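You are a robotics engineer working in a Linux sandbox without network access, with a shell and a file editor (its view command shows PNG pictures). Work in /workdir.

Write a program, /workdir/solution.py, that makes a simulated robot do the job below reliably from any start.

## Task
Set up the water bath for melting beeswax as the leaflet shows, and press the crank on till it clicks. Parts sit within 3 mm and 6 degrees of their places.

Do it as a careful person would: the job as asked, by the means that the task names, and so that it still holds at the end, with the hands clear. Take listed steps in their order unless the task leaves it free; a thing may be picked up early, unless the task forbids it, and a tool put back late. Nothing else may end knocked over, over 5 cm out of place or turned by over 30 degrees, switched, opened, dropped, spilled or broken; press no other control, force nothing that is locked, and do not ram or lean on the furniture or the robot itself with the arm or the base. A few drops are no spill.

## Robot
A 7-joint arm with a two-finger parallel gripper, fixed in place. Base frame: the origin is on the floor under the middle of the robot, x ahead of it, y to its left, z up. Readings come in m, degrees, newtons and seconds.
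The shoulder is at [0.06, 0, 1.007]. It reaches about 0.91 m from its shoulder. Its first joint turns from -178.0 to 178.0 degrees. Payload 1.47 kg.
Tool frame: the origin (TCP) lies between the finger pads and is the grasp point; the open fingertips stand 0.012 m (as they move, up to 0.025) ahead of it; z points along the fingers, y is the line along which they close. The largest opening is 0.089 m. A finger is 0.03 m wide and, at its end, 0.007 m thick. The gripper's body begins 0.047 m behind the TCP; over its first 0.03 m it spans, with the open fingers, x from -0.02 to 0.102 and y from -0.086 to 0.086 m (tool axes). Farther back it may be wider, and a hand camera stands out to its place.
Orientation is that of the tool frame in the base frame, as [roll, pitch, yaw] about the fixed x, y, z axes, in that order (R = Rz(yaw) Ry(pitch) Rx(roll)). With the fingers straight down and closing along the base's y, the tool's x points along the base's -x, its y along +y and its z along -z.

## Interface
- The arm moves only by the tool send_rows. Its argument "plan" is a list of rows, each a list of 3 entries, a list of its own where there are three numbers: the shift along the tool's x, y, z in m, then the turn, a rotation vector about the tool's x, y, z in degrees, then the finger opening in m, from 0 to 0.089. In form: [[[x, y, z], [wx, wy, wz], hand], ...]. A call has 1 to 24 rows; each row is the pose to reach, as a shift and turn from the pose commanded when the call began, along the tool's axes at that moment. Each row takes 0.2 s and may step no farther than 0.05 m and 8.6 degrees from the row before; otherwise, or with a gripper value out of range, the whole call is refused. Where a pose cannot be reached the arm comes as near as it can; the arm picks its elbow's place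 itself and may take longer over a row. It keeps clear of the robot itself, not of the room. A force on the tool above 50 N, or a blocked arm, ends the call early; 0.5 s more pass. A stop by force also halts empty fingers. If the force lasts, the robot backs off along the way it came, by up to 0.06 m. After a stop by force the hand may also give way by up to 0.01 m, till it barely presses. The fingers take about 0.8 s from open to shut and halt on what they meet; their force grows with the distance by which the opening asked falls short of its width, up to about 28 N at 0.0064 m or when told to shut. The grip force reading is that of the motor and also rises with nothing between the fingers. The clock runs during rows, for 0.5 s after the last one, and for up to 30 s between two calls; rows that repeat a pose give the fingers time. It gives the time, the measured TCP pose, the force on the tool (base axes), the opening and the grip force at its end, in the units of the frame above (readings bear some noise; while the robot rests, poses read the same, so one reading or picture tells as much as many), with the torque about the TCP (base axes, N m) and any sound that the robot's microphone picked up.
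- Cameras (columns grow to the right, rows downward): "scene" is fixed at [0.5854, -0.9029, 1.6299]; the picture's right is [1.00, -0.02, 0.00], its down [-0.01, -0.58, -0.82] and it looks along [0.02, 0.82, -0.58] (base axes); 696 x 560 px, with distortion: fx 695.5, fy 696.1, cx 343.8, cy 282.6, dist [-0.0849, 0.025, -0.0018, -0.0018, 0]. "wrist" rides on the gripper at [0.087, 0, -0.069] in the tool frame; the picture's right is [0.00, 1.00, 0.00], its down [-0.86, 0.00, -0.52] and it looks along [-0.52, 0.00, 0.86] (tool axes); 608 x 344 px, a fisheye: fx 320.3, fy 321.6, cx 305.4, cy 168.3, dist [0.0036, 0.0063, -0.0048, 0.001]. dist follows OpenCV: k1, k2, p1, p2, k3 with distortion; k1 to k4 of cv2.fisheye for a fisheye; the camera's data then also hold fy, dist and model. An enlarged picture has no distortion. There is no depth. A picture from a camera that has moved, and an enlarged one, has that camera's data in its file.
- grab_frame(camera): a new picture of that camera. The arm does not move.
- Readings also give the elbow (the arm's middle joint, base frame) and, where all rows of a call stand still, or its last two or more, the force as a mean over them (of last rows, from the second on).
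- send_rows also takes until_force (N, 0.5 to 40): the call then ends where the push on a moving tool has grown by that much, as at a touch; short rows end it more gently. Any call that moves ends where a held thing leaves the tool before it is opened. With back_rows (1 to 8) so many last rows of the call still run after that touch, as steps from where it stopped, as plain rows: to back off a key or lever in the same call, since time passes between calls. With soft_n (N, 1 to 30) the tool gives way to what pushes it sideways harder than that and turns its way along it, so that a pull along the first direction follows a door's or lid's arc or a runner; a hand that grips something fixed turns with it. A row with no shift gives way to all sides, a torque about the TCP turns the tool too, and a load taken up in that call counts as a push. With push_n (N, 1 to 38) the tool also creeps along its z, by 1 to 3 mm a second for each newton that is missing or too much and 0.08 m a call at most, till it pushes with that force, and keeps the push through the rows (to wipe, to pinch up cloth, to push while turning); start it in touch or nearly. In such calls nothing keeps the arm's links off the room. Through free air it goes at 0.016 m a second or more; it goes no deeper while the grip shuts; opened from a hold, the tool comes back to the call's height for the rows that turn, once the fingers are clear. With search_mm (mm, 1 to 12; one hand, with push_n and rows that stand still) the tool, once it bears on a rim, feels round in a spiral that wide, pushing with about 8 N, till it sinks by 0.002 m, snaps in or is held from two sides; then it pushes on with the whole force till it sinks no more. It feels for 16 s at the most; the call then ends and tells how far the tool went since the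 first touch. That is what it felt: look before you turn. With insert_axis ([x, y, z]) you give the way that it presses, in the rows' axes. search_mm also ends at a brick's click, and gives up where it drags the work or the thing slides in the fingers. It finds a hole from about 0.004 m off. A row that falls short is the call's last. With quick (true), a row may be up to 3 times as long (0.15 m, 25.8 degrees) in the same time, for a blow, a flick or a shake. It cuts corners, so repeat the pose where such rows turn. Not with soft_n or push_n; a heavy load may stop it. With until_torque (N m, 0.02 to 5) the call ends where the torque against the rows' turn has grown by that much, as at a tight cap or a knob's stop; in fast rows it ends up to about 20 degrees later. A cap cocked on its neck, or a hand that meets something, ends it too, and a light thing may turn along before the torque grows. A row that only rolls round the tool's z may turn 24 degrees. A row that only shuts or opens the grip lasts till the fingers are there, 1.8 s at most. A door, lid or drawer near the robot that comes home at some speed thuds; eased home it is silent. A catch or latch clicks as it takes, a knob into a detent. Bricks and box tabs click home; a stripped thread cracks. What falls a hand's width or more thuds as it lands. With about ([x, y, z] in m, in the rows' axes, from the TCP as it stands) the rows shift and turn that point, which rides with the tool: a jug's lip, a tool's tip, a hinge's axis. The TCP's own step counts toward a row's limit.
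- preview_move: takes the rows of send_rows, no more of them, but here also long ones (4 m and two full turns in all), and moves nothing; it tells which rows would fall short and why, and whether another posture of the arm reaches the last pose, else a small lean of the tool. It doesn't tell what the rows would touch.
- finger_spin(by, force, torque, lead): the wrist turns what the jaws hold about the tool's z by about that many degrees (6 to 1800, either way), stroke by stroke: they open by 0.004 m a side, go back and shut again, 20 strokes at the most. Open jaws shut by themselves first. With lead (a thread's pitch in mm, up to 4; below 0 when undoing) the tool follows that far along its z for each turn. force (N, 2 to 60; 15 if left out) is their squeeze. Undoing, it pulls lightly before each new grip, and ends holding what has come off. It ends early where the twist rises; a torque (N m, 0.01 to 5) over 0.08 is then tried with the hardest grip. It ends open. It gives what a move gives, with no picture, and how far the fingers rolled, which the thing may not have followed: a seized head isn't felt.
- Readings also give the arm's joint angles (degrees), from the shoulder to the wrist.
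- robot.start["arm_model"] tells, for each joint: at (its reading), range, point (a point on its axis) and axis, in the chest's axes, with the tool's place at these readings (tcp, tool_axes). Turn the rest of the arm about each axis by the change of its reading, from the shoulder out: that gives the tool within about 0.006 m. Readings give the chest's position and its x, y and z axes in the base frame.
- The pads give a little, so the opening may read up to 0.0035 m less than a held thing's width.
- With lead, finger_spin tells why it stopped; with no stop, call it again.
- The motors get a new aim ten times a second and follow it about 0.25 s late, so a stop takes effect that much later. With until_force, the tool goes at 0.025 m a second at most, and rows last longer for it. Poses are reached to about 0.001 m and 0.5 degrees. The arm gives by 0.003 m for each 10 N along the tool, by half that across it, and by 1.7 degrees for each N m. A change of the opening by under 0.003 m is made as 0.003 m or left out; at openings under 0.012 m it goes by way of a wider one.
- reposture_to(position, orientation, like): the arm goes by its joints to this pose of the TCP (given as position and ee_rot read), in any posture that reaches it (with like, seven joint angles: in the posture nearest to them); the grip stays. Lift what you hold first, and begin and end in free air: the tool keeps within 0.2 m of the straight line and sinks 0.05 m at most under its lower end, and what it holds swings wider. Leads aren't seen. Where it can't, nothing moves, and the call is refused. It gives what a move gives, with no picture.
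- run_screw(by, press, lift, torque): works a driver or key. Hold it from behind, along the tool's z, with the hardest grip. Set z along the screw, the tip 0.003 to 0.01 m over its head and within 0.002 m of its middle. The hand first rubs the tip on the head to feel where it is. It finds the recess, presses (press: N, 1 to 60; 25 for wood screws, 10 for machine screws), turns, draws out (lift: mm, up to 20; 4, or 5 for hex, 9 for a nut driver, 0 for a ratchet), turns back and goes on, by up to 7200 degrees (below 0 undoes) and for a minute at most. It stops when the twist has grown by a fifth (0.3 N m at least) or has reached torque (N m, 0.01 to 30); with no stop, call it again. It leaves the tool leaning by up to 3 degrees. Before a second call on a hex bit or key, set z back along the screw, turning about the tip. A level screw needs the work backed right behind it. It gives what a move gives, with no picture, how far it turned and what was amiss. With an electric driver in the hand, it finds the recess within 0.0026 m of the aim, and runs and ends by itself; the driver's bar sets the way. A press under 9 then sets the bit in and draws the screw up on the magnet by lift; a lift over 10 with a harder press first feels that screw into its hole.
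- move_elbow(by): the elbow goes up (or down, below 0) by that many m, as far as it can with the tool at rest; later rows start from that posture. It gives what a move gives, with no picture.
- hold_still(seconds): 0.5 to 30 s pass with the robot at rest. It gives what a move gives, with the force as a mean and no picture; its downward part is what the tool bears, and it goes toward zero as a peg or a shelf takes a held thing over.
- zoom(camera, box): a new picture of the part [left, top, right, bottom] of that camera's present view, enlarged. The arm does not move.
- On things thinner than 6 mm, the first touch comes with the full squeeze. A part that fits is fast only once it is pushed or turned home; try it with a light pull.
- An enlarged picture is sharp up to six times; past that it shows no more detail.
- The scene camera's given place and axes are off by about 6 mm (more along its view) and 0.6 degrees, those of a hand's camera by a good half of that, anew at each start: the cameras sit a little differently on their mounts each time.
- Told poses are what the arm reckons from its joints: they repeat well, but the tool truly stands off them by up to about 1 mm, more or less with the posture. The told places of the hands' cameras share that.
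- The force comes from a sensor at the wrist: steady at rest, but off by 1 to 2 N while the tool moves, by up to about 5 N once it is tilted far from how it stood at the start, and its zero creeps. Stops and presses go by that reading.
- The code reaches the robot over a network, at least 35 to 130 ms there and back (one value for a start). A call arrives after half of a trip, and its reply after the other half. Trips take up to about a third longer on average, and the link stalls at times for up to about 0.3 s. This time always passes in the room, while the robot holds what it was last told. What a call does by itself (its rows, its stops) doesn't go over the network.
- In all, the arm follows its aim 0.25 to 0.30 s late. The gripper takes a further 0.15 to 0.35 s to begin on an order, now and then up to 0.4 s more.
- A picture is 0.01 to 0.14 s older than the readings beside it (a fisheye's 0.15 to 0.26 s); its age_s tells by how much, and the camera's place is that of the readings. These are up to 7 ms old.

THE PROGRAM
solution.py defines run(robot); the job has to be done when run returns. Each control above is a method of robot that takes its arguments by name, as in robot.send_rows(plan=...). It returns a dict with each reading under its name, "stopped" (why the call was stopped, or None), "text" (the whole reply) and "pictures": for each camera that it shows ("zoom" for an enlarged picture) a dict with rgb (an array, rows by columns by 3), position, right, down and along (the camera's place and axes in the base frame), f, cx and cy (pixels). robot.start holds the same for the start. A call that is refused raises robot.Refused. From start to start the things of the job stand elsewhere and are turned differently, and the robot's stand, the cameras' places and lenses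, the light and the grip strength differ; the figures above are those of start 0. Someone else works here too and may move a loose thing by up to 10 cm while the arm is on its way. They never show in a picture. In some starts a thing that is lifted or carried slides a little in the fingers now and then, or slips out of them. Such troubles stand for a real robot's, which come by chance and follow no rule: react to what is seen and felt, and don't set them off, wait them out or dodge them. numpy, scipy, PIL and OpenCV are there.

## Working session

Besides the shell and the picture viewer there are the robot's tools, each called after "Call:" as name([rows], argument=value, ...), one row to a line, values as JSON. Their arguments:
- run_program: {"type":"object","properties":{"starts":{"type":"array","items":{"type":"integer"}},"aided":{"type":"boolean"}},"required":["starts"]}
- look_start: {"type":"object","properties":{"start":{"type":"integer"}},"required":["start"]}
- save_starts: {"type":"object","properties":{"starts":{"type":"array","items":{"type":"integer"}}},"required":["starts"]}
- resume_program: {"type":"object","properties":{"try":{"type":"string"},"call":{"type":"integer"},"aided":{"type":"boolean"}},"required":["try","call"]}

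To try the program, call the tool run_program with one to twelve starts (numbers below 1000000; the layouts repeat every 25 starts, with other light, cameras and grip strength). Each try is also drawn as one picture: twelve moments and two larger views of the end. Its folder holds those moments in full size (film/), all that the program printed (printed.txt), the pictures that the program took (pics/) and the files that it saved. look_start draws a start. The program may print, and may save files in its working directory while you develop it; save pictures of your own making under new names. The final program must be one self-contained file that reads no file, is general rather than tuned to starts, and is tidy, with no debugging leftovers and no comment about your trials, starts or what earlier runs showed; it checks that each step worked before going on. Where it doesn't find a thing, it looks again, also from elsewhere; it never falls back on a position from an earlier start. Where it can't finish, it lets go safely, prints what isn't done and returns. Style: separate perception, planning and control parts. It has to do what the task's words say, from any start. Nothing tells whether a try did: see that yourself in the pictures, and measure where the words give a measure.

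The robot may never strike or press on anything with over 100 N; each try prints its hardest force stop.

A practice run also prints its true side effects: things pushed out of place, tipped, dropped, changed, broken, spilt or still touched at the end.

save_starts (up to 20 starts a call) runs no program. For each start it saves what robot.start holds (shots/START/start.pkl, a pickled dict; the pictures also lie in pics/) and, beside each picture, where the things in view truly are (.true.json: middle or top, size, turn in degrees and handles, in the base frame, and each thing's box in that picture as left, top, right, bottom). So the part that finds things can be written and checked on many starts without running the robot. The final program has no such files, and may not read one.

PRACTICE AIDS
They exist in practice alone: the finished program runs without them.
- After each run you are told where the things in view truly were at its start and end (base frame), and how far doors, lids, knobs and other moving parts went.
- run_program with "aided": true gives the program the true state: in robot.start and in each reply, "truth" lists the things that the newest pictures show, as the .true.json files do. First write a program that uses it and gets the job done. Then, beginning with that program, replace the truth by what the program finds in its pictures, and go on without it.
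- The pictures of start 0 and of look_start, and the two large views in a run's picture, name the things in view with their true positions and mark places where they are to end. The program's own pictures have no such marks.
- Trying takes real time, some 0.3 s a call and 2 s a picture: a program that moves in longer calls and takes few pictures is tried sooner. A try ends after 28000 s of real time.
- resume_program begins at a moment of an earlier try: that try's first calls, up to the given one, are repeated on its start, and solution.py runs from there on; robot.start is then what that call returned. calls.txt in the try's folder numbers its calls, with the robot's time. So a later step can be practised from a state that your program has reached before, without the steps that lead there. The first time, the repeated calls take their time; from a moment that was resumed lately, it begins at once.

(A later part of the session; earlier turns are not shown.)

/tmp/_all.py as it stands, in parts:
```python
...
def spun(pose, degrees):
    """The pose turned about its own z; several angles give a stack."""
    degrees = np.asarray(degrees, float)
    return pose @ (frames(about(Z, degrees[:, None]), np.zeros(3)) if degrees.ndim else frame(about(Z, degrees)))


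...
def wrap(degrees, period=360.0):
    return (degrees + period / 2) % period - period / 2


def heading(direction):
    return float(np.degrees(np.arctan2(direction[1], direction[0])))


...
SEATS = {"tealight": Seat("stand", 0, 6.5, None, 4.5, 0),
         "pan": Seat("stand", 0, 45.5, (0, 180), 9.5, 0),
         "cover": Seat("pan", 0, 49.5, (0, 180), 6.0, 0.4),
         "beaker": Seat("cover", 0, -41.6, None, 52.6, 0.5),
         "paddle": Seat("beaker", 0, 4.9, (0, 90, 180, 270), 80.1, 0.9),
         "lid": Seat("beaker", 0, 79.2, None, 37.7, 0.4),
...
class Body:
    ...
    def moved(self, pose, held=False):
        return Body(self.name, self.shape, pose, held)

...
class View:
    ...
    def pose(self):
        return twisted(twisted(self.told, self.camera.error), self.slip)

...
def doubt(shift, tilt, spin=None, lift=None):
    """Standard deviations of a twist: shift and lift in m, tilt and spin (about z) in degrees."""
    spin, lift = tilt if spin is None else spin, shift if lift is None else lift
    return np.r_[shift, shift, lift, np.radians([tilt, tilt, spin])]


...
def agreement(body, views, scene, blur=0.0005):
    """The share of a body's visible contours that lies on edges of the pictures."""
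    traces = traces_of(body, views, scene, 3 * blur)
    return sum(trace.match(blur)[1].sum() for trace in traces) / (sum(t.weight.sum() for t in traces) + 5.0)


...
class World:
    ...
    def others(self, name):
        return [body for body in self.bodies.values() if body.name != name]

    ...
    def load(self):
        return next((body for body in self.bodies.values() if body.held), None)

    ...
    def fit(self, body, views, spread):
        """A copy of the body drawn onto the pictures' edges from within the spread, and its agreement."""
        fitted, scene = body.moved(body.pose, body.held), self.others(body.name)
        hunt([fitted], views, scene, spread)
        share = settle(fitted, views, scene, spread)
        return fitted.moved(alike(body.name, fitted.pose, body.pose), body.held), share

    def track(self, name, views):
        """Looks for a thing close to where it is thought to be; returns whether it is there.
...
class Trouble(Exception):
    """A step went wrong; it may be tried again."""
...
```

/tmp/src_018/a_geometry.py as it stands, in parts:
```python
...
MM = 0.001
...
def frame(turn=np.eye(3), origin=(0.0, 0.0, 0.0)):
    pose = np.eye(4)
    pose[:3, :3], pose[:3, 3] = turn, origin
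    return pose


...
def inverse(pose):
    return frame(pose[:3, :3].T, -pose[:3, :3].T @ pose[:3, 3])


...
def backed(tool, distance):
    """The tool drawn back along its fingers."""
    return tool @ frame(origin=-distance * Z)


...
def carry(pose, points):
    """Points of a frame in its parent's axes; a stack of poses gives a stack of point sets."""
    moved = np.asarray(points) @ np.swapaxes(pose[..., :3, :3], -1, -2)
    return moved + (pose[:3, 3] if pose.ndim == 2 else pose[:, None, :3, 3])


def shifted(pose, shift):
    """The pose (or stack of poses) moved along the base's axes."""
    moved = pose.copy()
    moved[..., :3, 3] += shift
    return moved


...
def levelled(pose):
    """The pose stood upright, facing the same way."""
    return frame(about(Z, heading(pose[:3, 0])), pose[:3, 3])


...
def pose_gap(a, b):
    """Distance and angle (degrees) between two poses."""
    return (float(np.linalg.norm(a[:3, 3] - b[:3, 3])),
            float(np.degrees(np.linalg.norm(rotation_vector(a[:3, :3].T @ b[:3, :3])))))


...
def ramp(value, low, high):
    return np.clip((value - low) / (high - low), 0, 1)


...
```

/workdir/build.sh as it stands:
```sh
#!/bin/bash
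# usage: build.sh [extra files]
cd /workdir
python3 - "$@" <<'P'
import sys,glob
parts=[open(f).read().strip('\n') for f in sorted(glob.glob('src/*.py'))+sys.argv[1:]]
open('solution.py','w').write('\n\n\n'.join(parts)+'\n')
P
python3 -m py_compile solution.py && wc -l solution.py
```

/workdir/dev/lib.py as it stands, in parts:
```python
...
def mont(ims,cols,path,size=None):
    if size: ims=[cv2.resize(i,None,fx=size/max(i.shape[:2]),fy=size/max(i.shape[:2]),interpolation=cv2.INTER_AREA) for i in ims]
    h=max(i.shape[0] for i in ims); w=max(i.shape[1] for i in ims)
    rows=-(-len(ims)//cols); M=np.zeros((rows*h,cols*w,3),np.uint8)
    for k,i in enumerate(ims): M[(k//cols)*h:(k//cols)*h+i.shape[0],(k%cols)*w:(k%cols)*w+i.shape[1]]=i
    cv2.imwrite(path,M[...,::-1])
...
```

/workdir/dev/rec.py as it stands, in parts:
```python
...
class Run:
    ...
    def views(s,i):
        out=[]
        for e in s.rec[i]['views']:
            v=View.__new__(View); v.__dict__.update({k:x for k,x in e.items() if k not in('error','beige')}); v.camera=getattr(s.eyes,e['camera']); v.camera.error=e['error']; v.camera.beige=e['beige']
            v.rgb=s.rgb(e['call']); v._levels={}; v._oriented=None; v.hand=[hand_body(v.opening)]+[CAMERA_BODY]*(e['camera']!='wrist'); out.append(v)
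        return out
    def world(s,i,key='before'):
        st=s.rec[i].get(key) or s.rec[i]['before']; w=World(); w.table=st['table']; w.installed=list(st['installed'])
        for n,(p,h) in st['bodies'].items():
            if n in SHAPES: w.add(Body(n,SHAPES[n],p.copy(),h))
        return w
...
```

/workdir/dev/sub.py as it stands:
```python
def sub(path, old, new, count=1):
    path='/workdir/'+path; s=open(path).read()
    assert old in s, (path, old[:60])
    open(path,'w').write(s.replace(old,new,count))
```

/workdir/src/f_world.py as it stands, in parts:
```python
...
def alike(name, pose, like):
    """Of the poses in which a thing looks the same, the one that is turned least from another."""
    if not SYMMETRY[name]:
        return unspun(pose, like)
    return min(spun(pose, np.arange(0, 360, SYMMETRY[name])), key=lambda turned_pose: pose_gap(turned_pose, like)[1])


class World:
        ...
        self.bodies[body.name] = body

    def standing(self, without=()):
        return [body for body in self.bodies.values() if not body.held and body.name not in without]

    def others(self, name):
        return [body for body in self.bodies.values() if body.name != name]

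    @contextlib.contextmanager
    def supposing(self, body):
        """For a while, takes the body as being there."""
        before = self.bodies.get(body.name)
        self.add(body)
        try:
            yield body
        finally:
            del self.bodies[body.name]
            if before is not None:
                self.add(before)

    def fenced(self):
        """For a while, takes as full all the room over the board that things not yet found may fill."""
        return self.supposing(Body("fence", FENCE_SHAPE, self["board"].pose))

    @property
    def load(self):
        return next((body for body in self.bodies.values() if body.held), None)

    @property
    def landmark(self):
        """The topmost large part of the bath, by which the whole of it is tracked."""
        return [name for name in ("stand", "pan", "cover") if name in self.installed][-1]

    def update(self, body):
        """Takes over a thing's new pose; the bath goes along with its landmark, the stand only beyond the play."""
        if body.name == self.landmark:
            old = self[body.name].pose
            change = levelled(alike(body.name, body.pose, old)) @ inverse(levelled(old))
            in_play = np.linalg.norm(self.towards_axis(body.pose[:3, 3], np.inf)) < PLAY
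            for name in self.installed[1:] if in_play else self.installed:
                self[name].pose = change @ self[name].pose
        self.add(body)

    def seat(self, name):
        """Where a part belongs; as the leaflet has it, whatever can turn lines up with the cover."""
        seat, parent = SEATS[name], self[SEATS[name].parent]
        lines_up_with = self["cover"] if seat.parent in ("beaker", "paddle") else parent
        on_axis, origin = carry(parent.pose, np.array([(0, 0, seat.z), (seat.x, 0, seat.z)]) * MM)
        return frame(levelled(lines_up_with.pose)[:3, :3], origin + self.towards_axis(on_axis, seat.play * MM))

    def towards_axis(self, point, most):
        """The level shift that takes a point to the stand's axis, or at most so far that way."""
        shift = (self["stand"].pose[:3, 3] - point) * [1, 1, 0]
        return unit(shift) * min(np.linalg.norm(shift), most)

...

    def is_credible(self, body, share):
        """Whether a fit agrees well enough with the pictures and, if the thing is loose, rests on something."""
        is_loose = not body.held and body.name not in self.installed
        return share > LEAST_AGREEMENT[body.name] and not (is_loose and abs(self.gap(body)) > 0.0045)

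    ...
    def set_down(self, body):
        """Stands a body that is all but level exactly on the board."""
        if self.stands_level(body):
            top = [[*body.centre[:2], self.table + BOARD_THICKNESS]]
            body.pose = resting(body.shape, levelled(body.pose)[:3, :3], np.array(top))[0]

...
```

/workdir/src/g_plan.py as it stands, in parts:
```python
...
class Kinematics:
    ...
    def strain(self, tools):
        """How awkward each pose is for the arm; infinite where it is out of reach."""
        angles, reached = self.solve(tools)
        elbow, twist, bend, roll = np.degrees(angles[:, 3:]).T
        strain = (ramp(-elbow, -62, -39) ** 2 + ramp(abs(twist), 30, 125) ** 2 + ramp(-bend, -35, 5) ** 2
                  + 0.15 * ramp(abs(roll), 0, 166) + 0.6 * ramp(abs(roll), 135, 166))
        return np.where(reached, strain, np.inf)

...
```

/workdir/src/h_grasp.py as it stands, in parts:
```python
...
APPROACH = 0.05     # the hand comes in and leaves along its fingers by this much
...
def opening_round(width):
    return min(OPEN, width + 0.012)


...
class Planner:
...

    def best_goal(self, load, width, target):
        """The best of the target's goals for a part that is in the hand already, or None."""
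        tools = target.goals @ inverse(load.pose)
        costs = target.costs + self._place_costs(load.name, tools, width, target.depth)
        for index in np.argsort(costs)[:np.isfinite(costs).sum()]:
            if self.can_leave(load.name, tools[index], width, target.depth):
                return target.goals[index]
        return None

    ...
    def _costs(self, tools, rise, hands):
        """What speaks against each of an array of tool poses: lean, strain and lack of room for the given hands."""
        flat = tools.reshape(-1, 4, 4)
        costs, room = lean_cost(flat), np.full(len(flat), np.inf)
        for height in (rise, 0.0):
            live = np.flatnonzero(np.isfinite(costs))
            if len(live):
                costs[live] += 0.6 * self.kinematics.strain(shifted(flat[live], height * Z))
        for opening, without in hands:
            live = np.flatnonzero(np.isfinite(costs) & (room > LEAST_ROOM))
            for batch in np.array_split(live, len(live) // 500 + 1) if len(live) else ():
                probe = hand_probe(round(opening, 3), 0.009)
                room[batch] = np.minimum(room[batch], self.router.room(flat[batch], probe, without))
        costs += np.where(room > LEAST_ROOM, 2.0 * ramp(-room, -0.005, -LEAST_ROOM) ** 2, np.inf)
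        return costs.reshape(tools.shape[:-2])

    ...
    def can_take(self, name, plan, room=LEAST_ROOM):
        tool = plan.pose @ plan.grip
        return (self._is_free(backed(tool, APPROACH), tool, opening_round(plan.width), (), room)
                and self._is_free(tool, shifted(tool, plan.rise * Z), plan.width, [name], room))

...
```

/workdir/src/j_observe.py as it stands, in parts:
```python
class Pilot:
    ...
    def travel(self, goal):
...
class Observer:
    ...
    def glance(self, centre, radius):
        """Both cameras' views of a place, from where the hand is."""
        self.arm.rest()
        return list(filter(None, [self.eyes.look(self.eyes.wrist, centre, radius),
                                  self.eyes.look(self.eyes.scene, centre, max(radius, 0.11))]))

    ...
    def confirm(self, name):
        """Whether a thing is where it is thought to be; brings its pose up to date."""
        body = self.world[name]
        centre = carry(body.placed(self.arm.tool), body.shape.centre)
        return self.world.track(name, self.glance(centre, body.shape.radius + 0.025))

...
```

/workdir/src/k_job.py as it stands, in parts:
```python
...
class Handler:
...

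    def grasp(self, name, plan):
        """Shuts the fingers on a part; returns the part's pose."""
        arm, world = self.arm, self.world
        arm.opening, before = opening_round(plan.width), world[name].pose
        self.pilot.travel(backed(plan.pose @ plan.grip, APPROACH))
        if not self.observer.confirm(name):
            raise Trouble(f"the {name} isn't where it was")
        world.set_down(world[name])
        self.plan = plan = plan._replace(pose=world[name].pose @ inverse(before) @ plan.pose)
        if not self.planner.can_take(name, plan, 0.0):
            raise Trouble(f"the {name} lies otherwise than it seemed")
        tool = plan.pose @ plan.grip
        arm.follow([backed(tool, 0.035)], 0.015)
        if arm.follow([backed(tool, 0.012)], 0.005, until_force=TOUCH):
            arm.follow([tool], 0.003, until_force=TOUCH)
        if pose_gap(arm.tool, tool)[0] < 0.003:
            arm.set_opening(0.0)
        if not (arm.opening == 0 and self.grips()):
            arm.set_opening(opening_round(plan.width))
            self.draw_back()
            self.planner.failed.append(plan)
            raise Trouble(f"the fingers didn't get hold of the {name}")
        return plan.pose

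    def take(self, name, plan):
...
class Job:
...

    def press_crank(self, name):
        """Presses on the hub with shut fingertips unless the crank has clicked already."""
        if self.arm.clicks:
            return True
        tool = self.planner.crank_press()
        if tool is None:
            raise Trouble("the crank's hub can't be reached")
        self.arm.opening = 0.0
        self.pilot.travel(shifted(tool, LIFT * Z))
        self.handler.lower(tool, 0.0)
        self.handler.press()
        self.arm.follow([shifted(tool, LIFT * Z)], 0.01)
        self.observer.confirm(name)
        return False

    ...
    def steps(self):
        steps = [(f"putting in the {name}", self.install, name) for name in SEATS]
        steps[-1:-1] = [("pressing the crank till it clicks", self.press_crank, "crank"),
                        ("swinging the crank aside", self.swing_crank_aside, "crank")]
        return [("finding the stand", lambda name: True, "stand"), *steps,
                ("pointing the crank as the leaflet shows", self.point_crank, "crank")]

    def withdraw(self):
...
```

```bash
cd /workdir && cat > dev/zs.py <<'E'
import sys,glob,json,cv2,numpy as np
d='/workdir/runs/'+sys.argv[1]; a,b=int(sys.argv[2]),int(sys.argv[3])
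calls=[(int(l.split()[0]),l.split()[1]) for l in open(d+'/calls.txt') if l.strip().endswith('zoom')]
files=sorted(glob.glob(d+'/pics/*_zoom.png'),key=lambda f:int(f.split('/')[-1].split('_')[0]))
ims=[]; first=json.load(open(files[0][:-3]+'json'))['position']
for (c,t),f in zip(calls,files):
    j=json.load(open(f[:-3]+'json'))
    if a<=c<=b and (len(sys.argv)>4 or np.linalg.norm(np.array(j['position'])-first)>0.01):
        im=cv2.resize(cv2.imread(f),(250,200)); cv2.putText(im,f'{c} {t}s',(3,14),0,.5,(0,0,255),1); ims.append(im)
while len(ims)%5: ims.append(np.zeros_like(ims[0]))
cv2.imwrite('/workdir/pics/a.png',np.vstack([np.hstack(ims[i:i+5]) for i in range(0,len(ims),5)]))
E
python3 dev/zs.py 019_start16 215 345; ls runs/019_start16/pics | head -5
```

```text
000_scene.json
000_scene.png
000_wrist.json
000_wrist.png
001_zoom.json
```

View /workdir/pics/a.png

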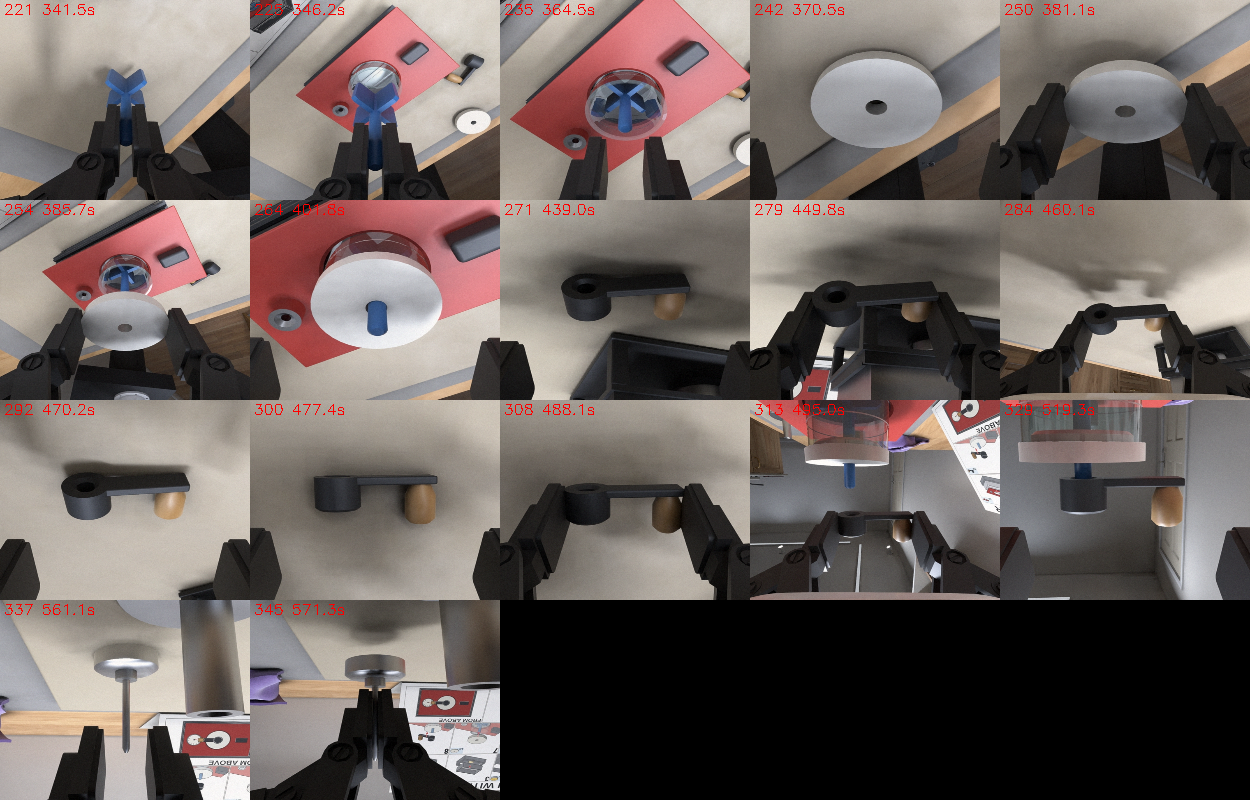

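```bash
cd /workdir && awk '$1>=308 && $1<=331' runs/019_start16/calls.txt | awk '{printf "%s/%s:%s ", $1, int($2), substr($4,1,1)}'; cat > solution.py <<'E'
def run(robot):
    r=robot.start
    print([(t['name'],t['yaw'],t['centre']) for t in (r['truth']['things'] if isinstance(r['truth'],dict) else r['truth']) if 'paddle' in t['name'] or 'crank' in t['name']])
E
```

```text
308/488:z 309/488:z 310/489:m 311/493:s 312/494:h 313/495:z 314/495:z 315/496:s 316/498:s 317/500:s 318/501:s 319/503:s 320/505:s 321/507:s 322/508:s 323/510:s 324/512:s 325/514:s 326/515:s 327/517:s 328/519:h 329/519:z 330/519:z 331/519:z 
```

Call:
resume_program(try="019_start16", call=314, aided=true)

```text
start 16: the program ran to its end; ended at 495 s after 0 calls; force stops 0; side effects: bath crank is still touched; picture: runs/021_start16/film.png
truly, at the start (base frame, m): warmer stand middle [0.688, 0.177, 0.778], turned -46.0 degrees; unlit tea light middle [0.527, 0.12, 0.758], turned -46.0 degrees; oblong water pan middle [0.542, 0.338, 0.778], turned -123.0 degrees; red pan cover middle [0.847, 0.011, 0.766], turned -145.0 degrees; melting beaker middle [0.355, 0.255, 0.793], turned 69.0 degrees; stirring paddle middle [0.484, 0.209, 0.806], turned 29.0 degrees; beaker lid middle [0.568, 0.012, 0.758], turned -20.0 degrees; dial thermometer middle [0.83, -0.092, 0.788], turned -117.0 degrees; stirring crank middle [0.681, 0.042, 0.76], turned 154.0 degrees; beige prep board middle [0.652, 0.142, 0.745], turned -46.0 degrees; thermometer holder middle [0.756, -0.118, 0.778], turned -46.0 degrees
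truly, at the end (base frame, m): warmer stand middle [0.688, 0.177, 0.778], turned -46.0 degrees; oblong water pan middle [0.688, 0.176, 0.824], turned 134.0 degrees; red pan cover middle [0.689, 0.177, 0.861], turned 134.0 degrees; melting beaker middle [0.69, 0.176, 0.847], turned 27.0 degrees; stirring paddle middle [0.69, 0.176, 0.865], turned 52.0 degrees; beaker lid middle [0.689, 0.176, 0.891], turned -4.0 degrees; dial thermometer middle [0.82, -0.08, 0.783], turned -111.0 degrees; stirring crank middle [0.702, 0.191, 0.96], turned 44.0 degrees; beige prep board middle [0.652, 0.142, 0.745], turned -46.0 degrees; water bath leaflet middle [0.856, 0.347, 0.873], turned -45.0 degrees; thermometer holder middle [0.756, -0.118, 0.778], turned -46.0 degrees
[('stirring paddle', 52.0, [0.69, 0.176, 0.865]), ('stirring crank', 44.0, [0.702, 0.191, 0.96])]
```

Call:
resume_program(try="019_start16", call=255, aided=true)

```text
start 16: the program ran to its end; ended at 386 s after 0 calls; force stops 0; side effects: bath lid is still touched; picture: runs/022_start16/film.png
truly, at the start (base frame, m): warmer stand middle [0.688, 0.177, 0.778], turned -46.0 degrees; unlit tea light middle [0.527, 0.12, 0.758], turned -46.0 degrees; oblong water pan middle [0.542, 0.338, 0.778], turned -123.0 degrees; red pan cover middle [0.847, 0.011, 0.766], turned -145.0 degrees; melting beaker middle [0.355, 0.255, 0.793], turned 69.0 degrees; stirring paddle middle [0.484, 0.209, 0.806], turned 29.0 degrees; beaker lid middle [0.568, 0.012, 0.758], turned -20.0 degrees; dial thermometer middle [0.83, -0.092, 0.788], turned -117.0 degrees; stirring crank middle [0.681, 0.042, 0.76], turned 154.0 degrees; beige prep board middle [0.652, 0.142, 0.745], turned -46.0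 degrees; thermometer holder middle [0.756, -0.118, 0.778], turned -46.0 degrees
truly, at the end (base frame, m): warmer stand middle [0.688, 0.177, 0.778], turned -46.0 degrees; oblong water pan middle [0.688, 0.176, 0.824], turned 134.0 degrees; red pan cover middle [0.688, 0.177, 0.861], turned 134.0 degrees; melting beaker middle [0.689, 0.177, 0.847], turned 25.0 degrees; stirring paddle middle [0.689, 0.177, 0.865], turned 43.0 degrees; beaker lid middle [0.688, 0.177, 0.955], turned -5.0 degrees; dial thermometer middle [0.82, -0.08, 0.783], turned -111.0 degrees; stirring crank middle [0.681, 0.042, 0.76], turned 154.0 degrees; beige prep board middle [0.652, 0.142, 0.745], turned -46.0 degrees; water bath leaflet middle [0.856, 0.347, 0.873], turned -45.0 degrees; thermometer holder middle [0.756, -0.118, 0.778], turned -46.0 degrees
[('stirring paddle', 43.0, [0.689, 0.177, 0.865]), ('stirring crank', 154.0, [0.681, 0.042, 0.76])]
```

```bash
cd /workdir && ./build.sh >/dev/null; awk '$1>=250 && $1<=268' runs/019_start16/calls.txt | awk '{printf "%s/%s:%s ", $1, int($2), substr($4,1,1)}'; echo; sed -n '/plan lid/,/install lid/p' runs/020_start16/log.txt | grep -v "^   " | tail -11 | cut -c1-210
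```

```text
250/381:z 251/381:z 252/384:s 253/385:h 254/385:z 255/385:z 256/387:s 257/389:s 258/391:s 259/394:s 260/396:s 261/398:s 262/400:s 263/401:h 264/401:z 265/402:z 266/402:z 267/402:z 268/402:z 
[68] match lid d[-0.2, -0.1, -0.1] r[0.0, 0.0, 0.0] [0.8, 0.72] stand d[-0.0, -0.1, -0.0] r[0.0, -0.0, 0.0] [0.63, 0.63] cover d[-0.3, -0.0, 0.1] r[0.0, 0.0, 0.0] [0.72, 0.75] beaker d[0.1, 0.2, 0.2] r[0.1, -0.
  #271 send t406 n2 {'until_force': 3.5} [689.0, 177.5, 965.9] F [-0.6, 0.4, -0.2] w 55.6 q [19, 38, -5, 62, 3, 78, 0] 
  #272 send t407 n5 {'until_force': 3.5} [688.6, 177.2, 955.1] F [0.2, 0.3, -0.1] w 55.6 q [19, 38, -5, 64, 3, 76, 0] 
  #273 send t410 n9 {'until_force': 3.5} [689.0, 177.1, 945.4] F [-0.1, 0.0, -0.6] w 55.6 q [19, 38, -5, 65, 3, 75, 0] 
  #274 send t412 n10 {'until_force': 3.5} [689.0, 177.3, 916.5] F [-0.1, 0.1, -0.6] w 55.6 q [19, 39, -5, 69, 3, 70, 0] 
  #275 send t415 n10 {'until_force': 3.5} [689.4, 177.5, 913.4] F [0.1, 0.1, 0.5] w 55.6 q [19, 39, -5, 69, 3, 70, 0] stopped in row 9: TOUCH
lowered to 0.3
  #276 send t416 n2  [689.4, 177.5, 913.3] F [0.1, 0.2, -0.2] w 64.9 q [19, 39, -5, 69, 3, 70, 0] 
  #277 send t418 n8  [688.6, 177.3, 963.2] F [-0.1, 0.3, -0.1] w 64.9 q [19, 38, -5, 63, 3, 77, 0] 
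[69] track lid True d[0.0, 0.1, -0.3] r[0.1, 0.4, 0.0] agree [0.91, 0.86] vs truth [0.4, -0.4, 0.0] tilt 0.3/0 0.2s
== install lid done at call 280; misfit [1.3, 0.3] true paddle [44.0] off axis [1.5, 0.3]
```

```bash
cd /workdir && sed -n '/^def agreement/,/^def adjust/p;/^def hunt/,$p' src/d_fit.py | cut -c1-130 | head -110; grep -n "^def \|^class " src/d_fit.py | tr '\n' ' '
```

```text
def hunt(bodies, views, scene, spread, rounds=2):
    """Random search for the pose at which the contours find most edges.

    The bodies move as one, within the spread of the first."""
    random = np.random.default_rng(0)
    for _ in range(rounds):
        pivot = pivot_of(bodies[0])
        reach = 2.2 * max(spread[:3].max(), 0.7 * spread[3:].max() * bodies[0].shape.radius, 0.0007)
        traces = [trace for body in bodies for trace in traces_of(body, views, scene + bodies, reach)]
        if not traces:
            return
        rates = [trace.body_rates(pivot) for trace in traces]
        seeds = np.zeros((1, 6))
        for width, count in ((1.0, 2500), (0.3, 1000), (0.1, 500)):
            twists = seeds[random.integers(len(seeds), size=count)] + random.normal(size=(count, 6)) * spread * width
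            twists[:len(seeds)] = seeds
            blur = reach * (0.02 + 0.07 * width)
            rating = sum(trace.ratings(twists @ rate.T, blur) for trace, rate in zip(traces, rates))
            rating *= np.exp(-0.01 * ((twists / spread) ** 2).sum(1))
            seeds = twists[np.argsort(-rating)[:10]]
        for body in bodies:
            twist_body(body, pivot, seeds[0])
        spread = spread * 0.4


def settle(body, views, scene, spread):
    """Least-squares polish of a pose; returns its agreement."""
    done = np.zeros(6)
    for blur in FINE_BLURS:
        pivot = pivot_of(body)
        normal, right = np.diag(spread ** -2.0), -done / spread ** 2
        for trace in traces_of(body, views, scene, 3 * blur):
            normal, right = trace.accumulate(normal, right, trace.body_rates(pivot), blur)
        twist = np.linalg.solve(normal, right)
        twist_body(body, pivot, twist)
        done += twist
    return agreement(body, views, scene)


def agreement(body, views, scene, blur=0.0005):
def agreement(body, views, scene, blur=0.0005):
    """The share of a body's visible contours that lies on edges of the pictures."""
    """The share of a body's visible contours that lies on edges of the pictures."""
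    traces = traces_of(body, views, scene, 3 * blur)
    traces = traces_of(body, views, scene, 3 * blur)
    return sum(trace.match(blur)[1].sum() for trace in traces) / (sum(t.weight.sum() for t in traces) + 5.0)
    return sum(trace.match(blur)[1].sum() for trace in traces) / (sum(t.weight.sum() for t in traces) + 5.0)




def share_in_sight(body, view, scene):
def share_in_sight(body, view, scene):
    """How much of a body's contours the view shows, of those that face it."""
    """How much of a body's contours the view shows, of those that face it."""
    facing = body.shape.facing_contours(carry(inverse(body.placed(view.tool)), view.pose[:3, 3]))
    facing = body.shape.facing_contours(carry(inverse(body.placed(view.tool)), view.pose[:3, 3]))
    return sum(trace.count for trace in traces_of(body, [view], scene, 0.001)) / max(len(facing), 1)
    return sum(trace.count for trace in traces_of(body, [view], scene, 0.001)) / max(len(facing), 1)




def adjust(free, known, views, scene, cameras, blurs):
def adjust(free, known, views, scene, cameras, blurs):
    """Joint least squares for the free bodies (pairs of body and spread), the cameras' mounts and each view's slip."""
    bodies = [body for body, _ in free]
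    column = {id(item): slice(6 * i, 6 * i + 6) for i, item in enumerate(bodies + cameras + views)}
    sigma = np.concatenate([spread for _, spread in free] + [camera.mount_doubt for camera in cameras]
                           + [view.camera.view_doubt for view in views])
    done = np.concatenate([np.zeros(6 * len(free))] + [c.error for c in cameras] + [view.slip for view in views])
    for blur in blurs:
        normal, right = np.diag(sigma ** -2.0), -done / sigma ** 2
        for body in bodies + known:
            for trace in traces_of(body, views, scene, 3 * blur):
                rates, view = np.zeros((trace.count, len(sigma))), trace.view
                if body in bodies:
                    rates[:, column[id(body)]] = trace.body_rates(pivot_of(body))
                if not (body.held and view.camera.name == "wrist"):
                    rates[:, column[id(view)]] = -trace.rates(view.pose)
                if view.camera in cameras:
                    rates[:, column[id(view.camera)]] = -trace.rates(view.pose)
                normal, right = trace.accumulate(normal, right, rates, blur)
        change = np.linalg.solve(normal, right)
        done = done + change
        for body in bodies:
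            twist_body(body, pivot_of(body), change[column[id(body)]])
        for camera in cameras:
            camera.error = done[column[id(camera)]]
        for view in views:
            view.slip = done[column[id(view)]]
11:class Body: 28:def hand_body(opening): 35:def camera_pose(picture): 40:class Camera: 64:class View: 120:def sample(image, pixels): 127:def hidden_by(bodies, links, tool, eye, points, own=None): 139:class Trace: 222:def traces_of(body, views, scene, reach): 230:def doubt(shift, tilt, spin=None, lift=None): 236:def pivot_of(body): 241:def twist_body(body, pivot, twist): 245:def hunt(bodies, views, scene, spread, rounds=2): 270:def settle(body, views, scene, spread): 284:def agreement(body, views, scene, blur=0.0005): 290:def share_in_sight(body, view, scene): 296:def adjust(free, known, views, scene, cameras, blurs): 
```

```bash
cd /workdir && cat > dev/t20.py <<'E'
exec(open('/workdir/dev/rec.py').read().split("if __name__")[0])
import re
angles=np.arange(-44,45,2)
for d in sorted(glob.glob('/workdir/runs/01[78]_*'))+sorted(glob.glob('/workdir/runs/020_*')):
    R=Run(d.split('/')[-1])
    i=[k for k,r in enumerate(R.rec) if r['kind']=='done' and r['name']=='lid'][0]-1
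    w=R.world(i,'after'); views=R.views(i); p=w['paddle']; scene=w.others('paddle')
    out=[]
    for vs in ([views[0]],views[1:],views):
        if not vs: out.append('-'); continue
        a=np.array([agreement(p.moved(spun(p.pose,t)),vs,scene) for t in angles])
        b,s=w.fit(p,vs,doubt(0.001,0.5,8.0,0.0004))
        out.append(f"{angles[a.argmax()]:3d} {a.max():.2f}/{np.median(a):.2f} fit {wrap(heading(b.pose[:3,0])-heading(p.pose[:3,0]),90):5.1f} {s:.2f}")
    print(d[-9:],' | '.join(out))
E
python3 dev/t20.py; python3 dev/rec.py 020_start16:69 >/dev/null; python3 - <<'E'
exec(open('/workdir/dev/rec.py').read().split("if __name__")[0])
ims=[]
for d in ('020_start16','018_start27','017_start3'):
    R=Run(d); i=[k for k,r in enumerate(R.rec) if r['kind']=='done' and r['name']=='lid'][0]-1
    im=R.ims(i,names=['paddle'])[-1]; h,w=im.shape[:2]; ims.append(np.ascontiguousarray(im[h//4:3*h//4,w//4:3*w//4]))
mont(ims,3,'/workdir/pics/a.png',420)
E
```

```text
7_start12 -14 0.74/0.71 fit  -0.2 0.76 |   0 0.68/0.32 fit  -0.3 0.71 |   0 0.73/0.51 fit  -0.3 0.76
17_start3   0 0.68/0.54 fit   0.0 0.84 |   0 0.70/0.52 fit   0.2 0.79 |   0 0.71/0.55 fit   0.0 0.83
7_start30   0 0.65/0.59 fit   0.4 0.79 |  -2 0.49/0.36 fit   0.2 0.82 |   0 0.57/0.47 fit  -0.0 0.83
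7_start35   6 0.70/0.65 fit   0.5 0.77 |   0 0.65/0.35 fit  -0.0 0.66 |   0 0.69/0.50 fit  -0.1 0.72
17_start6   8 0.55/0.50 fit  -1.1 0.70 |   0 0.58/0.26 fit  -0.5 0.59 |   0 0.59/0.41 fit  -0.2 0.70
17_start7 -16 0.65/0.58 fit   0.4 0.82 |   0 0.77/0.57 fit   0.3 0.84 |   0 0.75/0.59 fit   0.4 0.83
start1002 -34 0.76/0.72 fit   0.8 0.76 |   0 0.47/0.22 fit   0.0 0.55 |   0 0.73/0.66 fit  -0.2 0.75
8_start25   0 0.81/0.72 fit  -0.3 0.81 |   0 0.75/0.55 fit  -0.0 0.79 |   0 0.80/0.64 fit   0.3 0.81
8_start26 -34 0.76/0.73 fit  -0.0 0.74 |   0 0.58/0.36 fit   0.3 0.67 |   0 0.66/0.54 fit   0.2 0.72
8_start27 -20 0.75/0.73 fit  -1.1 0.79 |  -2 0.44/0.29 fit  -0.1 0.78 |  -2 0.56/0.47 fit  -0.2 0.78
8_start29   0 0.76/0.56 fit   0.2 0.80 |   0 0.73/0.56 fit   0.1 0.81 |   0 0.76/0.57 fit   0.1 0.81
8_start33   0 0.58/0.45 fit  -0.1 0.77 |   0 0.67/0.55 fit  -0.3 0.76 |   0 0.64/0.51 fit  -0.2 0.78
8_start34  -2 0.39/0.30 fit   0.1 0.86 |   2 0.59/0.45 fit  -0.1 0.75 |   0 0.52/0.40 fit   0.0 0.81
8_start36   0 0.60/0.48 fit  -0.1 0.73 |   0 0.62/0.46 fit   0.1 0.83 |   0 0.63/0.48 fit   0.0 0.79
0_start16   0 0.70/0.64 fit   2.2 0.74 |   0 0.43/0.31 fit   0.0 0.77 |   0 0.56/0.45 fit   0.0 0.77
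0_start21   0 0.74/0.67 fit  -0.4 0.76 |   0 0.80/0.60 fit  -0.0 0.84 |   0 0.80/0.65 fit   0.1 0.82
```

View /workdir/pics/a.png

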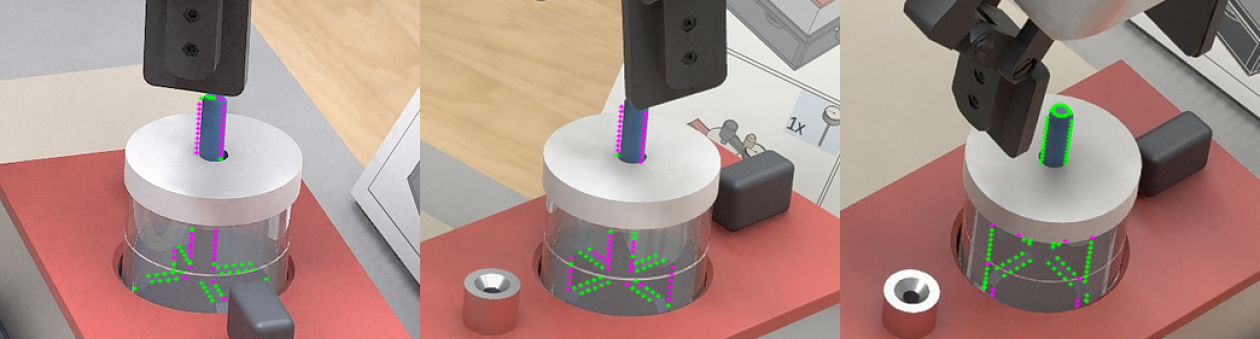

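```bash
cd /workdir && cat > dev/t21.py <<'E'
exec(open('/workdir/dev/rec.py').read().split("if __name__")[0])
for d in sorted(glob.glob('/workdir/runs/01[78]_*'))+sorted(glob.glob('/workdir/runs/020_*')):
    R=Run(d.split('/')[-1])
    i=[k for k,r in enumerate(R.rec) if r['kind']=='done' and r['name']=='lid'][0]-1
    views=R.views(i); out=[];out2=[]
    for t in (0,4,-6,9,-13,20):
        w=R.world(i,'after'); w.installed.append('lid'); p=w['paddle']; h=heading(p.pose[:3,0]); p.pose=spun(p.pose,t)
        fits=[w.fit(p,views,doubt(0.001,0.5,s,0.0004)) for s in (1,10)]
        b=fits[int(fits[1][1]>fits[0][1]+0.03)][0]; out2.append(f"{wrap(heading(b.pose[:3,0])-h,90):5.1f}")
        ok=w.track('paddle',views); out.append(f"{wrap(heading(w['paddle'].pose[:3,0])-h,90):5.1f}{'' if ok else '!'}")
    print(d[-9:],' '.join(out),'|',' '.join(out2))
E
python3 dev/t21.py
```

```text
7_start12  -0.2   0.4  -0.5  -0.3  -0.4  19.4 |  -0.4   0.2  -0.3  -0.3  -0.4  -0.3
17_start3  -0.0   1.1   0.0   0.0 -13.5  14.5 |   0.0   0.0   0.0   0.0   0.0  -0.0
7_start30   0.1   0.1   0.1   9.3 -12.5  19.5 |   0.1   1.1   0.1   0.1   0.1   0.1
7_start35  -0.2   0.1   0.1  -0.1  -0.2  19.3 |  -0.1   0.4  -0.0  -0.0  -0.2  -0.0
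17_start6  -0.2   0.5  -0.4  10.4 -14.5  22.4 |   0.2   1.2  -0.2  -0.2  -0.1   0.0
17_start7   0.4   0.6   0.3   8.8 -14.8  19.4 |   0.4   0.6   0.4   0.4   0.4  19.3
start1002   0.1   0.6  -0.6   9.5 -12.9  15.5 |   0.2  -0.0   0.0  -0.3   0.1  28.6
8_start25   0.2   2.8  -4.9   9.8  -7.6  21.1 |   0.3   1.2   0.3   0.4   0.4  12.4
8_start26   0.3   0.7   0.3   0.3 -12.5  21.9 |   0.2   0.7   0.4   0.2   0.2   0.2
8_start27  -0.2  -0.1  -0.2   8.2 -11.5  20.8 |  -0.0  -0.1  -0.2  -0.2  -0.1  -0.1
8_start29   0.1   0.2  -1.3   0.1 -13.3  20.8 |   0.1   0.4   0.1   0.1   0.1   0.1
8_start33  -0.1   0.0  -0.2   7.5  -7.3  19.6 |  -0.1   0.6  -0.2  -0.2  -0.2  -0.2
8_start34  -0.0   0.6   0.0   0.0 -13.2  19.6 |  -0.1   1.1   0.0   0.0   0.0   0.0
8_start36   0.0   0.2   0.0   0.1 -13.2  18.1 |   0.0   0.4   0.0   0.1   0.0   0.1
0_start16  -0.2   0.6  -0.0   4.0 -14.3  18.9 |   0.2   1.9   0.1   0.0   0.1  -0.1
0_start21   0.2   0.8  -5.3   8.3  -7.5  21.1 |  -0.1   0.8   0.2   0.2   0.1   0.1
```

```bash
cd /workdir && python3 - <<'E'
exec(open('dev/sub.py').read())
K='src/k_job.py'; F='src/f_world.py'; J='src/j_observe.py'; H='src/h_grasp.py'; G='src/g_plan.py'
sub(F,'''        """Where a part belongs; as the leaflet has it, whatever can turn lines up with the cover."""
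        seat, parent = SEATS[name], self[SEATS[name].parent]
        lines_up_with = self["cover"] if seat.parent in ("beaker", "paddle") else parent
        on_axis, origin = carry(parent.pose, np.array([(0, 0, seat.z), (seat.x, 0, seat.z)]) * MM)
        return frame(levelled(lines_up_with.pose)[:3, :3], origin + self.towards_axis(on_axis, seat.play * MM))
''','''        """Where a part belongs; the paddle lines up with the cover, and the crank with the paddle."""
        seat, parent = SEATS[name], self[SEATS[name].parent].pose
        lined_up = alike(seat.parent, parent, self["cover"].pose) if seat.parent in ("beaker", "paddle") else parent
        on_axis, origin = carry(parent, np.array([(0, 0, seat.z), (seat.x, 0, seat.z)]) * MM)
        return frame(levelled(lined_up)[:3, :3], origin + self.towards_axis(on_axis, seat.play * MM))
''')
sub(F,'''    def is_credible(self, body, share):
''','''    def track_spin(self, name, views):
        """Takes over a thing's turn about its own axis where the views clearly show one."""
        fits = [self.fit(self[name], views, doubt(0.001, 0.5, spin, 0.0004)) for spin in (1, 10, 25)]
        fitted, share = fits[np.argmax([share - 0.03 * index for index, (_, share) in enumerate(fits)])]
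        if self.is_credible(fitted, share):
            self.update(fitted)

    def is_credible(self, body, share):
''')
sub(K,'''    def press_crank(self, name):
''','''    def note_spin(self, name):
        """Looks through the beaker at the paddle, which the lid may have turned as it slid down the shaft."""
        self.world.track_spin(name, self.observer.glance(self.world[name].centre, 0.07))
        return True

    def press_crank(self, name):
''')
sub(K,'''        steps = [(f"putting in the {name}", self.install, name) for name in SEATS]
        steps[-1:-1] = [("pressing the crank till it clicks", self.press_crank, "crank"),
                        ("swinging the crank aside", self.swing_crank_aside, "crank")]
        return [("finding the stand", lambda name: True, "stand"), *steps,
                ("pointing the crank as the leaflet shows", self.point_crank, "crank")]
''','''        """The steps in their order: the wording, the method that does it and the part that it concerns."""
        *first, crank, thermometer = [(f"putting in the {name}", self.install, name) for name in SEATS]
        return [("finding the stand", lambda name: True, "stand"),
                *first,
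                ("looking how the paddle is turned", self.note_spin, "paddle"),
                crank,
                ("pressing the crank till it clicks", self.press_crank, "crank"),
                ("swinging the crank aside", self.swing_crank_aside, "crank"),
                thermometer,
                ("pointing the crank as the leaflet shows", self.point_crank, "crank")]
''')
sub(K,'''    def grasp(self, name, plan):
        """Shuts the fingers on a part; returns the part's pose."""
        arm, world = self.arm, self.world
        arm.opening, before = opening_round(plan.width), world[name].pose
        self.pilot.travel(backed(plan.pose @ plan.grip, APPROACH))
        if not self.observer.confirm(name):
            raise Trouble(f"the {name} isn't where it was")
        world.set_down(world[name])
        self.plan = plan = plan._replace(pose=world[name].pose @ inverse(before) @ plan.pose)
        if not self.planner.can_take(name, plan, 0.0):
            raise Trouble(f"the {name} lies otherwise than it seemed")
        tool = plan.pose @ plan.grip
        arm.follow''','''    @contextlib.contextmanager
    def trying(self, plan):
        """Tells the planner if what is done meanwhile goes wrong."""
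        try:
            yield
        except Trouble:
            self.planner.failed.append(plan)
            raise

    def grasp(self, name, plan):
        """Goes to a part, looks at it from close by and shuts the fingers on it; returns the part's pose."""
        world = self.world
        self.arm.opening, before = opening_round(plan.width), world[name].pose
        with self.trying(plan):
            self.pilot.travel(backed(plan.pose @ plan.grip, APPROACH))
        if not self.observer.confirm(name):
            raise Trouble(f"the {name} isn't where it was")
        world.set_down(world[name])
        with self.trying(plan):
            adapted = self.planner.adapted(name, plan, world[name].pose @ inverse(before))
            if adapted is None:
                raise Trouble(f"the {name} lies otherwise than it seemed")
            self.pinch(name, adapted)
        return adapted.pose

    def pinch(self, name, plan):
        arm, tool, self.plan = self.arm, plan.pose @ plan.grip, plan
        arm.follow''')
sub(K,'''            self.planner.failed.append(plan)
            raise Trouble(f"the fingers didn't get hold of the {name}")
        return plan.pose
''','''            raise Trouble(f"the fingers didn't get hold of the {name}")
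''')
sub(H,'''    def best_goal(self, load, width, target):
''','''    def adapted(self, name, plan, change):
        """The plan after a change of the part's pose, or None. Where room is short, a slight turn isn't followed."""
        poses, hold = [change @ plan.pose], plan.hold
        if pose_gap(poses[0], plan.pose)[1] < 5:
            contact = carry(plan.pose, np.array([hold.x, hold.y, (hold.low + hold.high) / 2]) * MM)
            poses += [shifted(plan.pose, carry(change, contact) - contact + lift * Z) for lift in (0.0, 0.001)]
        plans = (plan._replace(pose=pose) for pose in poses)
        return next((plan for plan in plans if self.can_take(name, plan, 0.0)), None)

    def best_goal(self, load, width, target):
''')
sub(H,'''        for height in (rise, 0.0):
            live = np.flatnonzero(np.isfinite(costs))
            if len(live):
                costs[live] += 0.6 * self.kinematics.strain(shifted(flat[live], height * Z))
''','''        for poses in (shifted(flat, rise * Z), backed(flat, APPROACH), flat):
            live = np.flatnonzero(np.isfinite(costs))
            if len(live):
                costs[live] += 0.4 * self.kinematics.strain(poses[live])
''')
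sub(G,'''        strain = (ramp(-elbow, -62, -39) ** 2 + ramp(abs(twist), 30, 125) ** 2 + ramp(-bend, -35, 5) ** 2
                  + 0.15''','''        strain = (ramp(-elbow, -62, -39) ** 2 + 3 * ramp(-elbow, -48, -39)
                  + ramp(abs(twist), 30, 125) ** 2 + ramp(-bend, -35, 5) ** 2
                  + 0.15''')
E
grep -n "^def backed" -A4 src/a_geometry.py; grep -n "^def shifted" -A6 src/a_geometry.py; ./build.sh; cat dev/t12.py | cut -c1-200; ls shots
```

```text
68:def backed(tool, distance):
69-    """The tool drawn back along its fingers."""
70-    return tool @ frame(origin=-distance * Z)
71-
72-
84:def shifted(pose, shift):
85-    """The pose (or stack of poses) moved along the base's axes."""
86-    moved = pose.copy()
87-    moved[..., :3, 3] += shift
88-    return moved
89-
90-
2549 solution.py
import sys
ARGS=sys.argv[1:]
exec(open('/workdir/dev/lib.py').read())
def world_of(s):
    w=World()
    for n,p in pickle.load(open(f'/workdir/dev/cache/world{s}.pkl','rb')).items(): w.add(Body(n,SHAPES[n],p))
    w.level_board(0.75)
    for b in w.standing(): w.set_down(b)
    return w,Kinematics(pickle.load(open(f'/workdir/shots/{s}/start.pkl','rb')))
def desc(p): return f"{lean_of(p.pose@p.grip):.0f}/{lean_of(p.goal@p.grip):.0f},w{p.width*1000:.0f},c{p.cost:.1f}"
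ROUTES=[]
def chain(s):
    w,kin=world_of(s); P=Planner(kin,w); out=[]; tool=[None]
    def go(goal,probe,tag):
        if tool[0] is not None:
            t0=time.time(); r=P.router.route(tool[0],goal,probe)
            ROUTES.append((s,tag,tool[0],goal,probe,{n:(b.pose.copy(),b.held) for n,b in w.bodies.items()}))
            if r is None: out.append('NOROUTE:'+tag)
        tool[0]=goal
    def move(n,plan,depth):
        b=w[n]
        go(backed(plan.pose@plan.grip,APPROACH),probe_for(opening_round(plan.width)),'to '+n)
        w.add(b.moved(inverse(plan.grip),True)); tool[0]=shifted(plan.pose@plan.grip,plan.rise*Z)
        go(shifted(plan.goal@plan.grip,(depth+LIFT)*Z),probe_for(plan.width,w[n]),'carry '+n)
        w.add(b.moved(plan.goal)); tool[0]=backed(plan.goal@plan.grip,APPROACH)
    def turn(choices):
        plan=next(filter(None,map(P.crank_turn,choices)),None)
        if plan is None: out.append('NOTURN'); return False
        go(backed(plan.pose@plan.grip,APPROACH),probe_for(opening_round(plan.width)),'to turn')
        w['crank'].pose=plan.goal; tool[0]=backed(plan.goal@plan.grip,APPROACH); out.append('turn:'+desc(plan)); return True
    ang=lambda: wrap(heading(w["crank"].pose[:3,0])-heading(w["cover"].pose[:3,0]))
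    for n,seat in SEATS.items():
        if n not in w.bodies: continue
        if n=='thermometer':
            for _ in range(4):
                if abs(ang())<=60 and not turn([side-ang() for side in sorted((80,-80),key=lambda x:abs(x-ang()))]): break
        for _ in range(3):
            plan,direct=P.next_move(n)
            if plan is None: out.append(n+':FAIL'); w[n].pose=w.goals(n)[0]; break
            if n in('cover','crank','thermometer') or plan.cost>3: out.append(f"{n[:5]}:{'' if direct else 'park'}{desc(plan)}")
            move(n,plan,seat.depth*MM if direct else 0)
            if direct: break
        w.installed.append(n)
    for _ in range(4):
        if abs(ang())>3 and not turn([-ang()]): break
    print(s,' '.join(out),flush=True)
if __name__=='__main__':
    for s in map(int,ARGS): chain(s)
    pickle.dump(ROUTES,open(f'/workdir/dev/cache/routes{ARGS[0]}.pkl','wb'))
0
1
10
11
12
2
25
26
27
28
29
3
30
31
32
33
34
35
36
37
4
5
6
7
8
9
```

Call:
save_starts(starts=[13,14,15,16,17,18,19,20,21,22,23,24])

```text
shots/13: start.pkl, pics/000_scene.true.json, pics/000_wrist.true.json
shots/14: start.pkl, pics/000_scene.true.json, pics/000_wrist.true.json
shots/15: start.pkl, pics/000_scene.true.json, pics/000_wrist.true.json
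shots/16: start.pkl, pics/000_scene.true.json, pics/000_wrist.true.json
shots/17: start.pkl, pics/000_scene.true.json, pics/000_wrist.true.json
shots/18: start.pkl, pics/000_scene.true.json, pics/000_wrist.true.json
shots/19: start.pkl, pics/000_scene.true.json, pics/000_wrist.true.json
shots/20: start.pkl, pics/000_scene.true.json, pics/000_wrist.true.json
shots/21: start.pkl, pics/000_scene.true.json, pics/000_wrist.true.json
shots/22: start.pkl, pics/000_scene.true.json, pics/000_wrist.true.json
shots/23: start.pkl, pics/000_scene.true.json, pics/000_wrist.true.json
shots/24: start.pkl, pics/000_scene.true.json, pics/000_wrist.true.json
```

```bash
cd /workdir && python3 - <<'E'
import pickle
for s in (16,21):
    rec=pickle.load(open(f'runs/020_start{s}/rec.pkl','rb'))['rec']
    r=[x for x in rec if x['kind']=='plan'][0]
    pickle.dump({n:p for n,(p,h) in r['before']['bodies'].items()},open(f'dev/cache/world{s}.pkl','wb'))
E
(timeout 570 python3 dev/t12.py 21 16 0 1 2 3 > /tmp/a.txt 2>&1 &  timeout 570 python3 dev/t12.py 4 5 6 7 8 9 10 11 12 > /tmp/b.txt 2>&1; wait); cat /tmp/a.txt /tmp/b.txt | cut -c1-230
```

```text
21 cover:0/0,w28,c1.1 crank:park9/10,w22,c10.0 crank:23/68,w58,c4.3 therm:38/52,w35,c2.4 turn:0/0,w22,c0.3
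4 cover:15/15,w28,c0.9 crank:31/60,w58,c4.3 therm:park37/22,w4,c5.2 therm:30/60,w35,c2.5 turn:0/0,w22,c0.4
5 cover:0/0,w28,c0.4 crank:15/75,w58,c4.7 therm:19/60,w35,c2.4 turn:0/0,w22,c0.3
6 cover:park45/45,w18,c7.5 cover:8/8,w28,c0.6 crank:22/22,w22,c1.3 therm:park21/32,w35,c4.3 therm:36/38,w35,c1.8 turn:8/8,w22,c0.3
7 cover:30/30,w14,c1.6 crank:38/52,w58,c4.6 therm:37/52,w35,c3.1 turn:0/0,w22,c0.4
8 cover:22/22,w14,c3.8 crank:30/38,w58,c2.7 therm:23/68,w35,c2.9 turn:15/15,w22,c0.6
9 cover:38/38,w28,c1.8 crank:16/75,w58,c5.1 therm:37/52,w35,c2.4 turn:0/0,w22,c0.8
10 cover:30/30,w18,c3.2 crank:15/75,w58,c5.0 therm:47/45,w35,c2.7 turn:15/15,w22,c0.9 turn:8/8,w22,c0.4
```

```bash
cd /workdir; ./build.sh; (for s in 16 0 1 11; do /usr/bin/env bash -c "S=\$SECONDS; python3 dev/t12.py $s; echo \"  \$((SECONDS-S)) s\""; done > /tmp/a.txt 2>&1 &  for s in 2 3 12; do /usr/bin/env bash -c "S=\$SECONDS; python3 dev/t12.py $s; echo \"  \$((SECONDS-S)) s\""; done > /tmp/b.txt 2>&1; wait); cat /tmp/a.txt /tmp/b.txt | cut -c1-230
```

```text
2549 solution.py
16 cover:45/45,w14,c2.8 crank:park15/15,w58,c7.2 crank:23/68,w58,c4.5 therm:park33/30,w35,c4.6 therm:38/52,w35,c2.3 turn:0/0,w22,c0.4
  325 s
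0 cover:15/15,w28,c4.5 crank:23/68,w58,c3.9 therm:21/75,w35,c3.6 turn:0/0,w22,c0.4
  20 s
1 cover:15/15,w14,c5.9 crank:19/75,w58,c5.3 therm:42/22,w35,c1.9 turn:15/15,w22,c0.5
  22 s
11 cover:park15/15,w14,c2.7 cover:0/0,w28,c0.6 crank:23/68,w58,c4.8 therm:park17/24,w35,c3.5 therm:21/52,w35,c2.0 turn:0/0,w22,c0.4
  88 s
2 cover:52/52,w28,c4.1 crank:27/38,w58,c2.4 turn:15/15,w22,c0.5
  18 s
3 cover:38/38,w18,c4.4 crank:park14/9,w58,c8.1 crank:23/68,w58,c4.8 therm:23/68,w35,c2.9 turn:0/0,w22,c0.3
  212 s
12 cover:park8/7,w28,c3.5 cover:15/15,w14,c1.0 crank:31/45,w58,c2.9 therm:park21/15,w4,c4.0 therm:45/45,w35,c2.5 turn:8/8,w22,c0.4
  179 s
```

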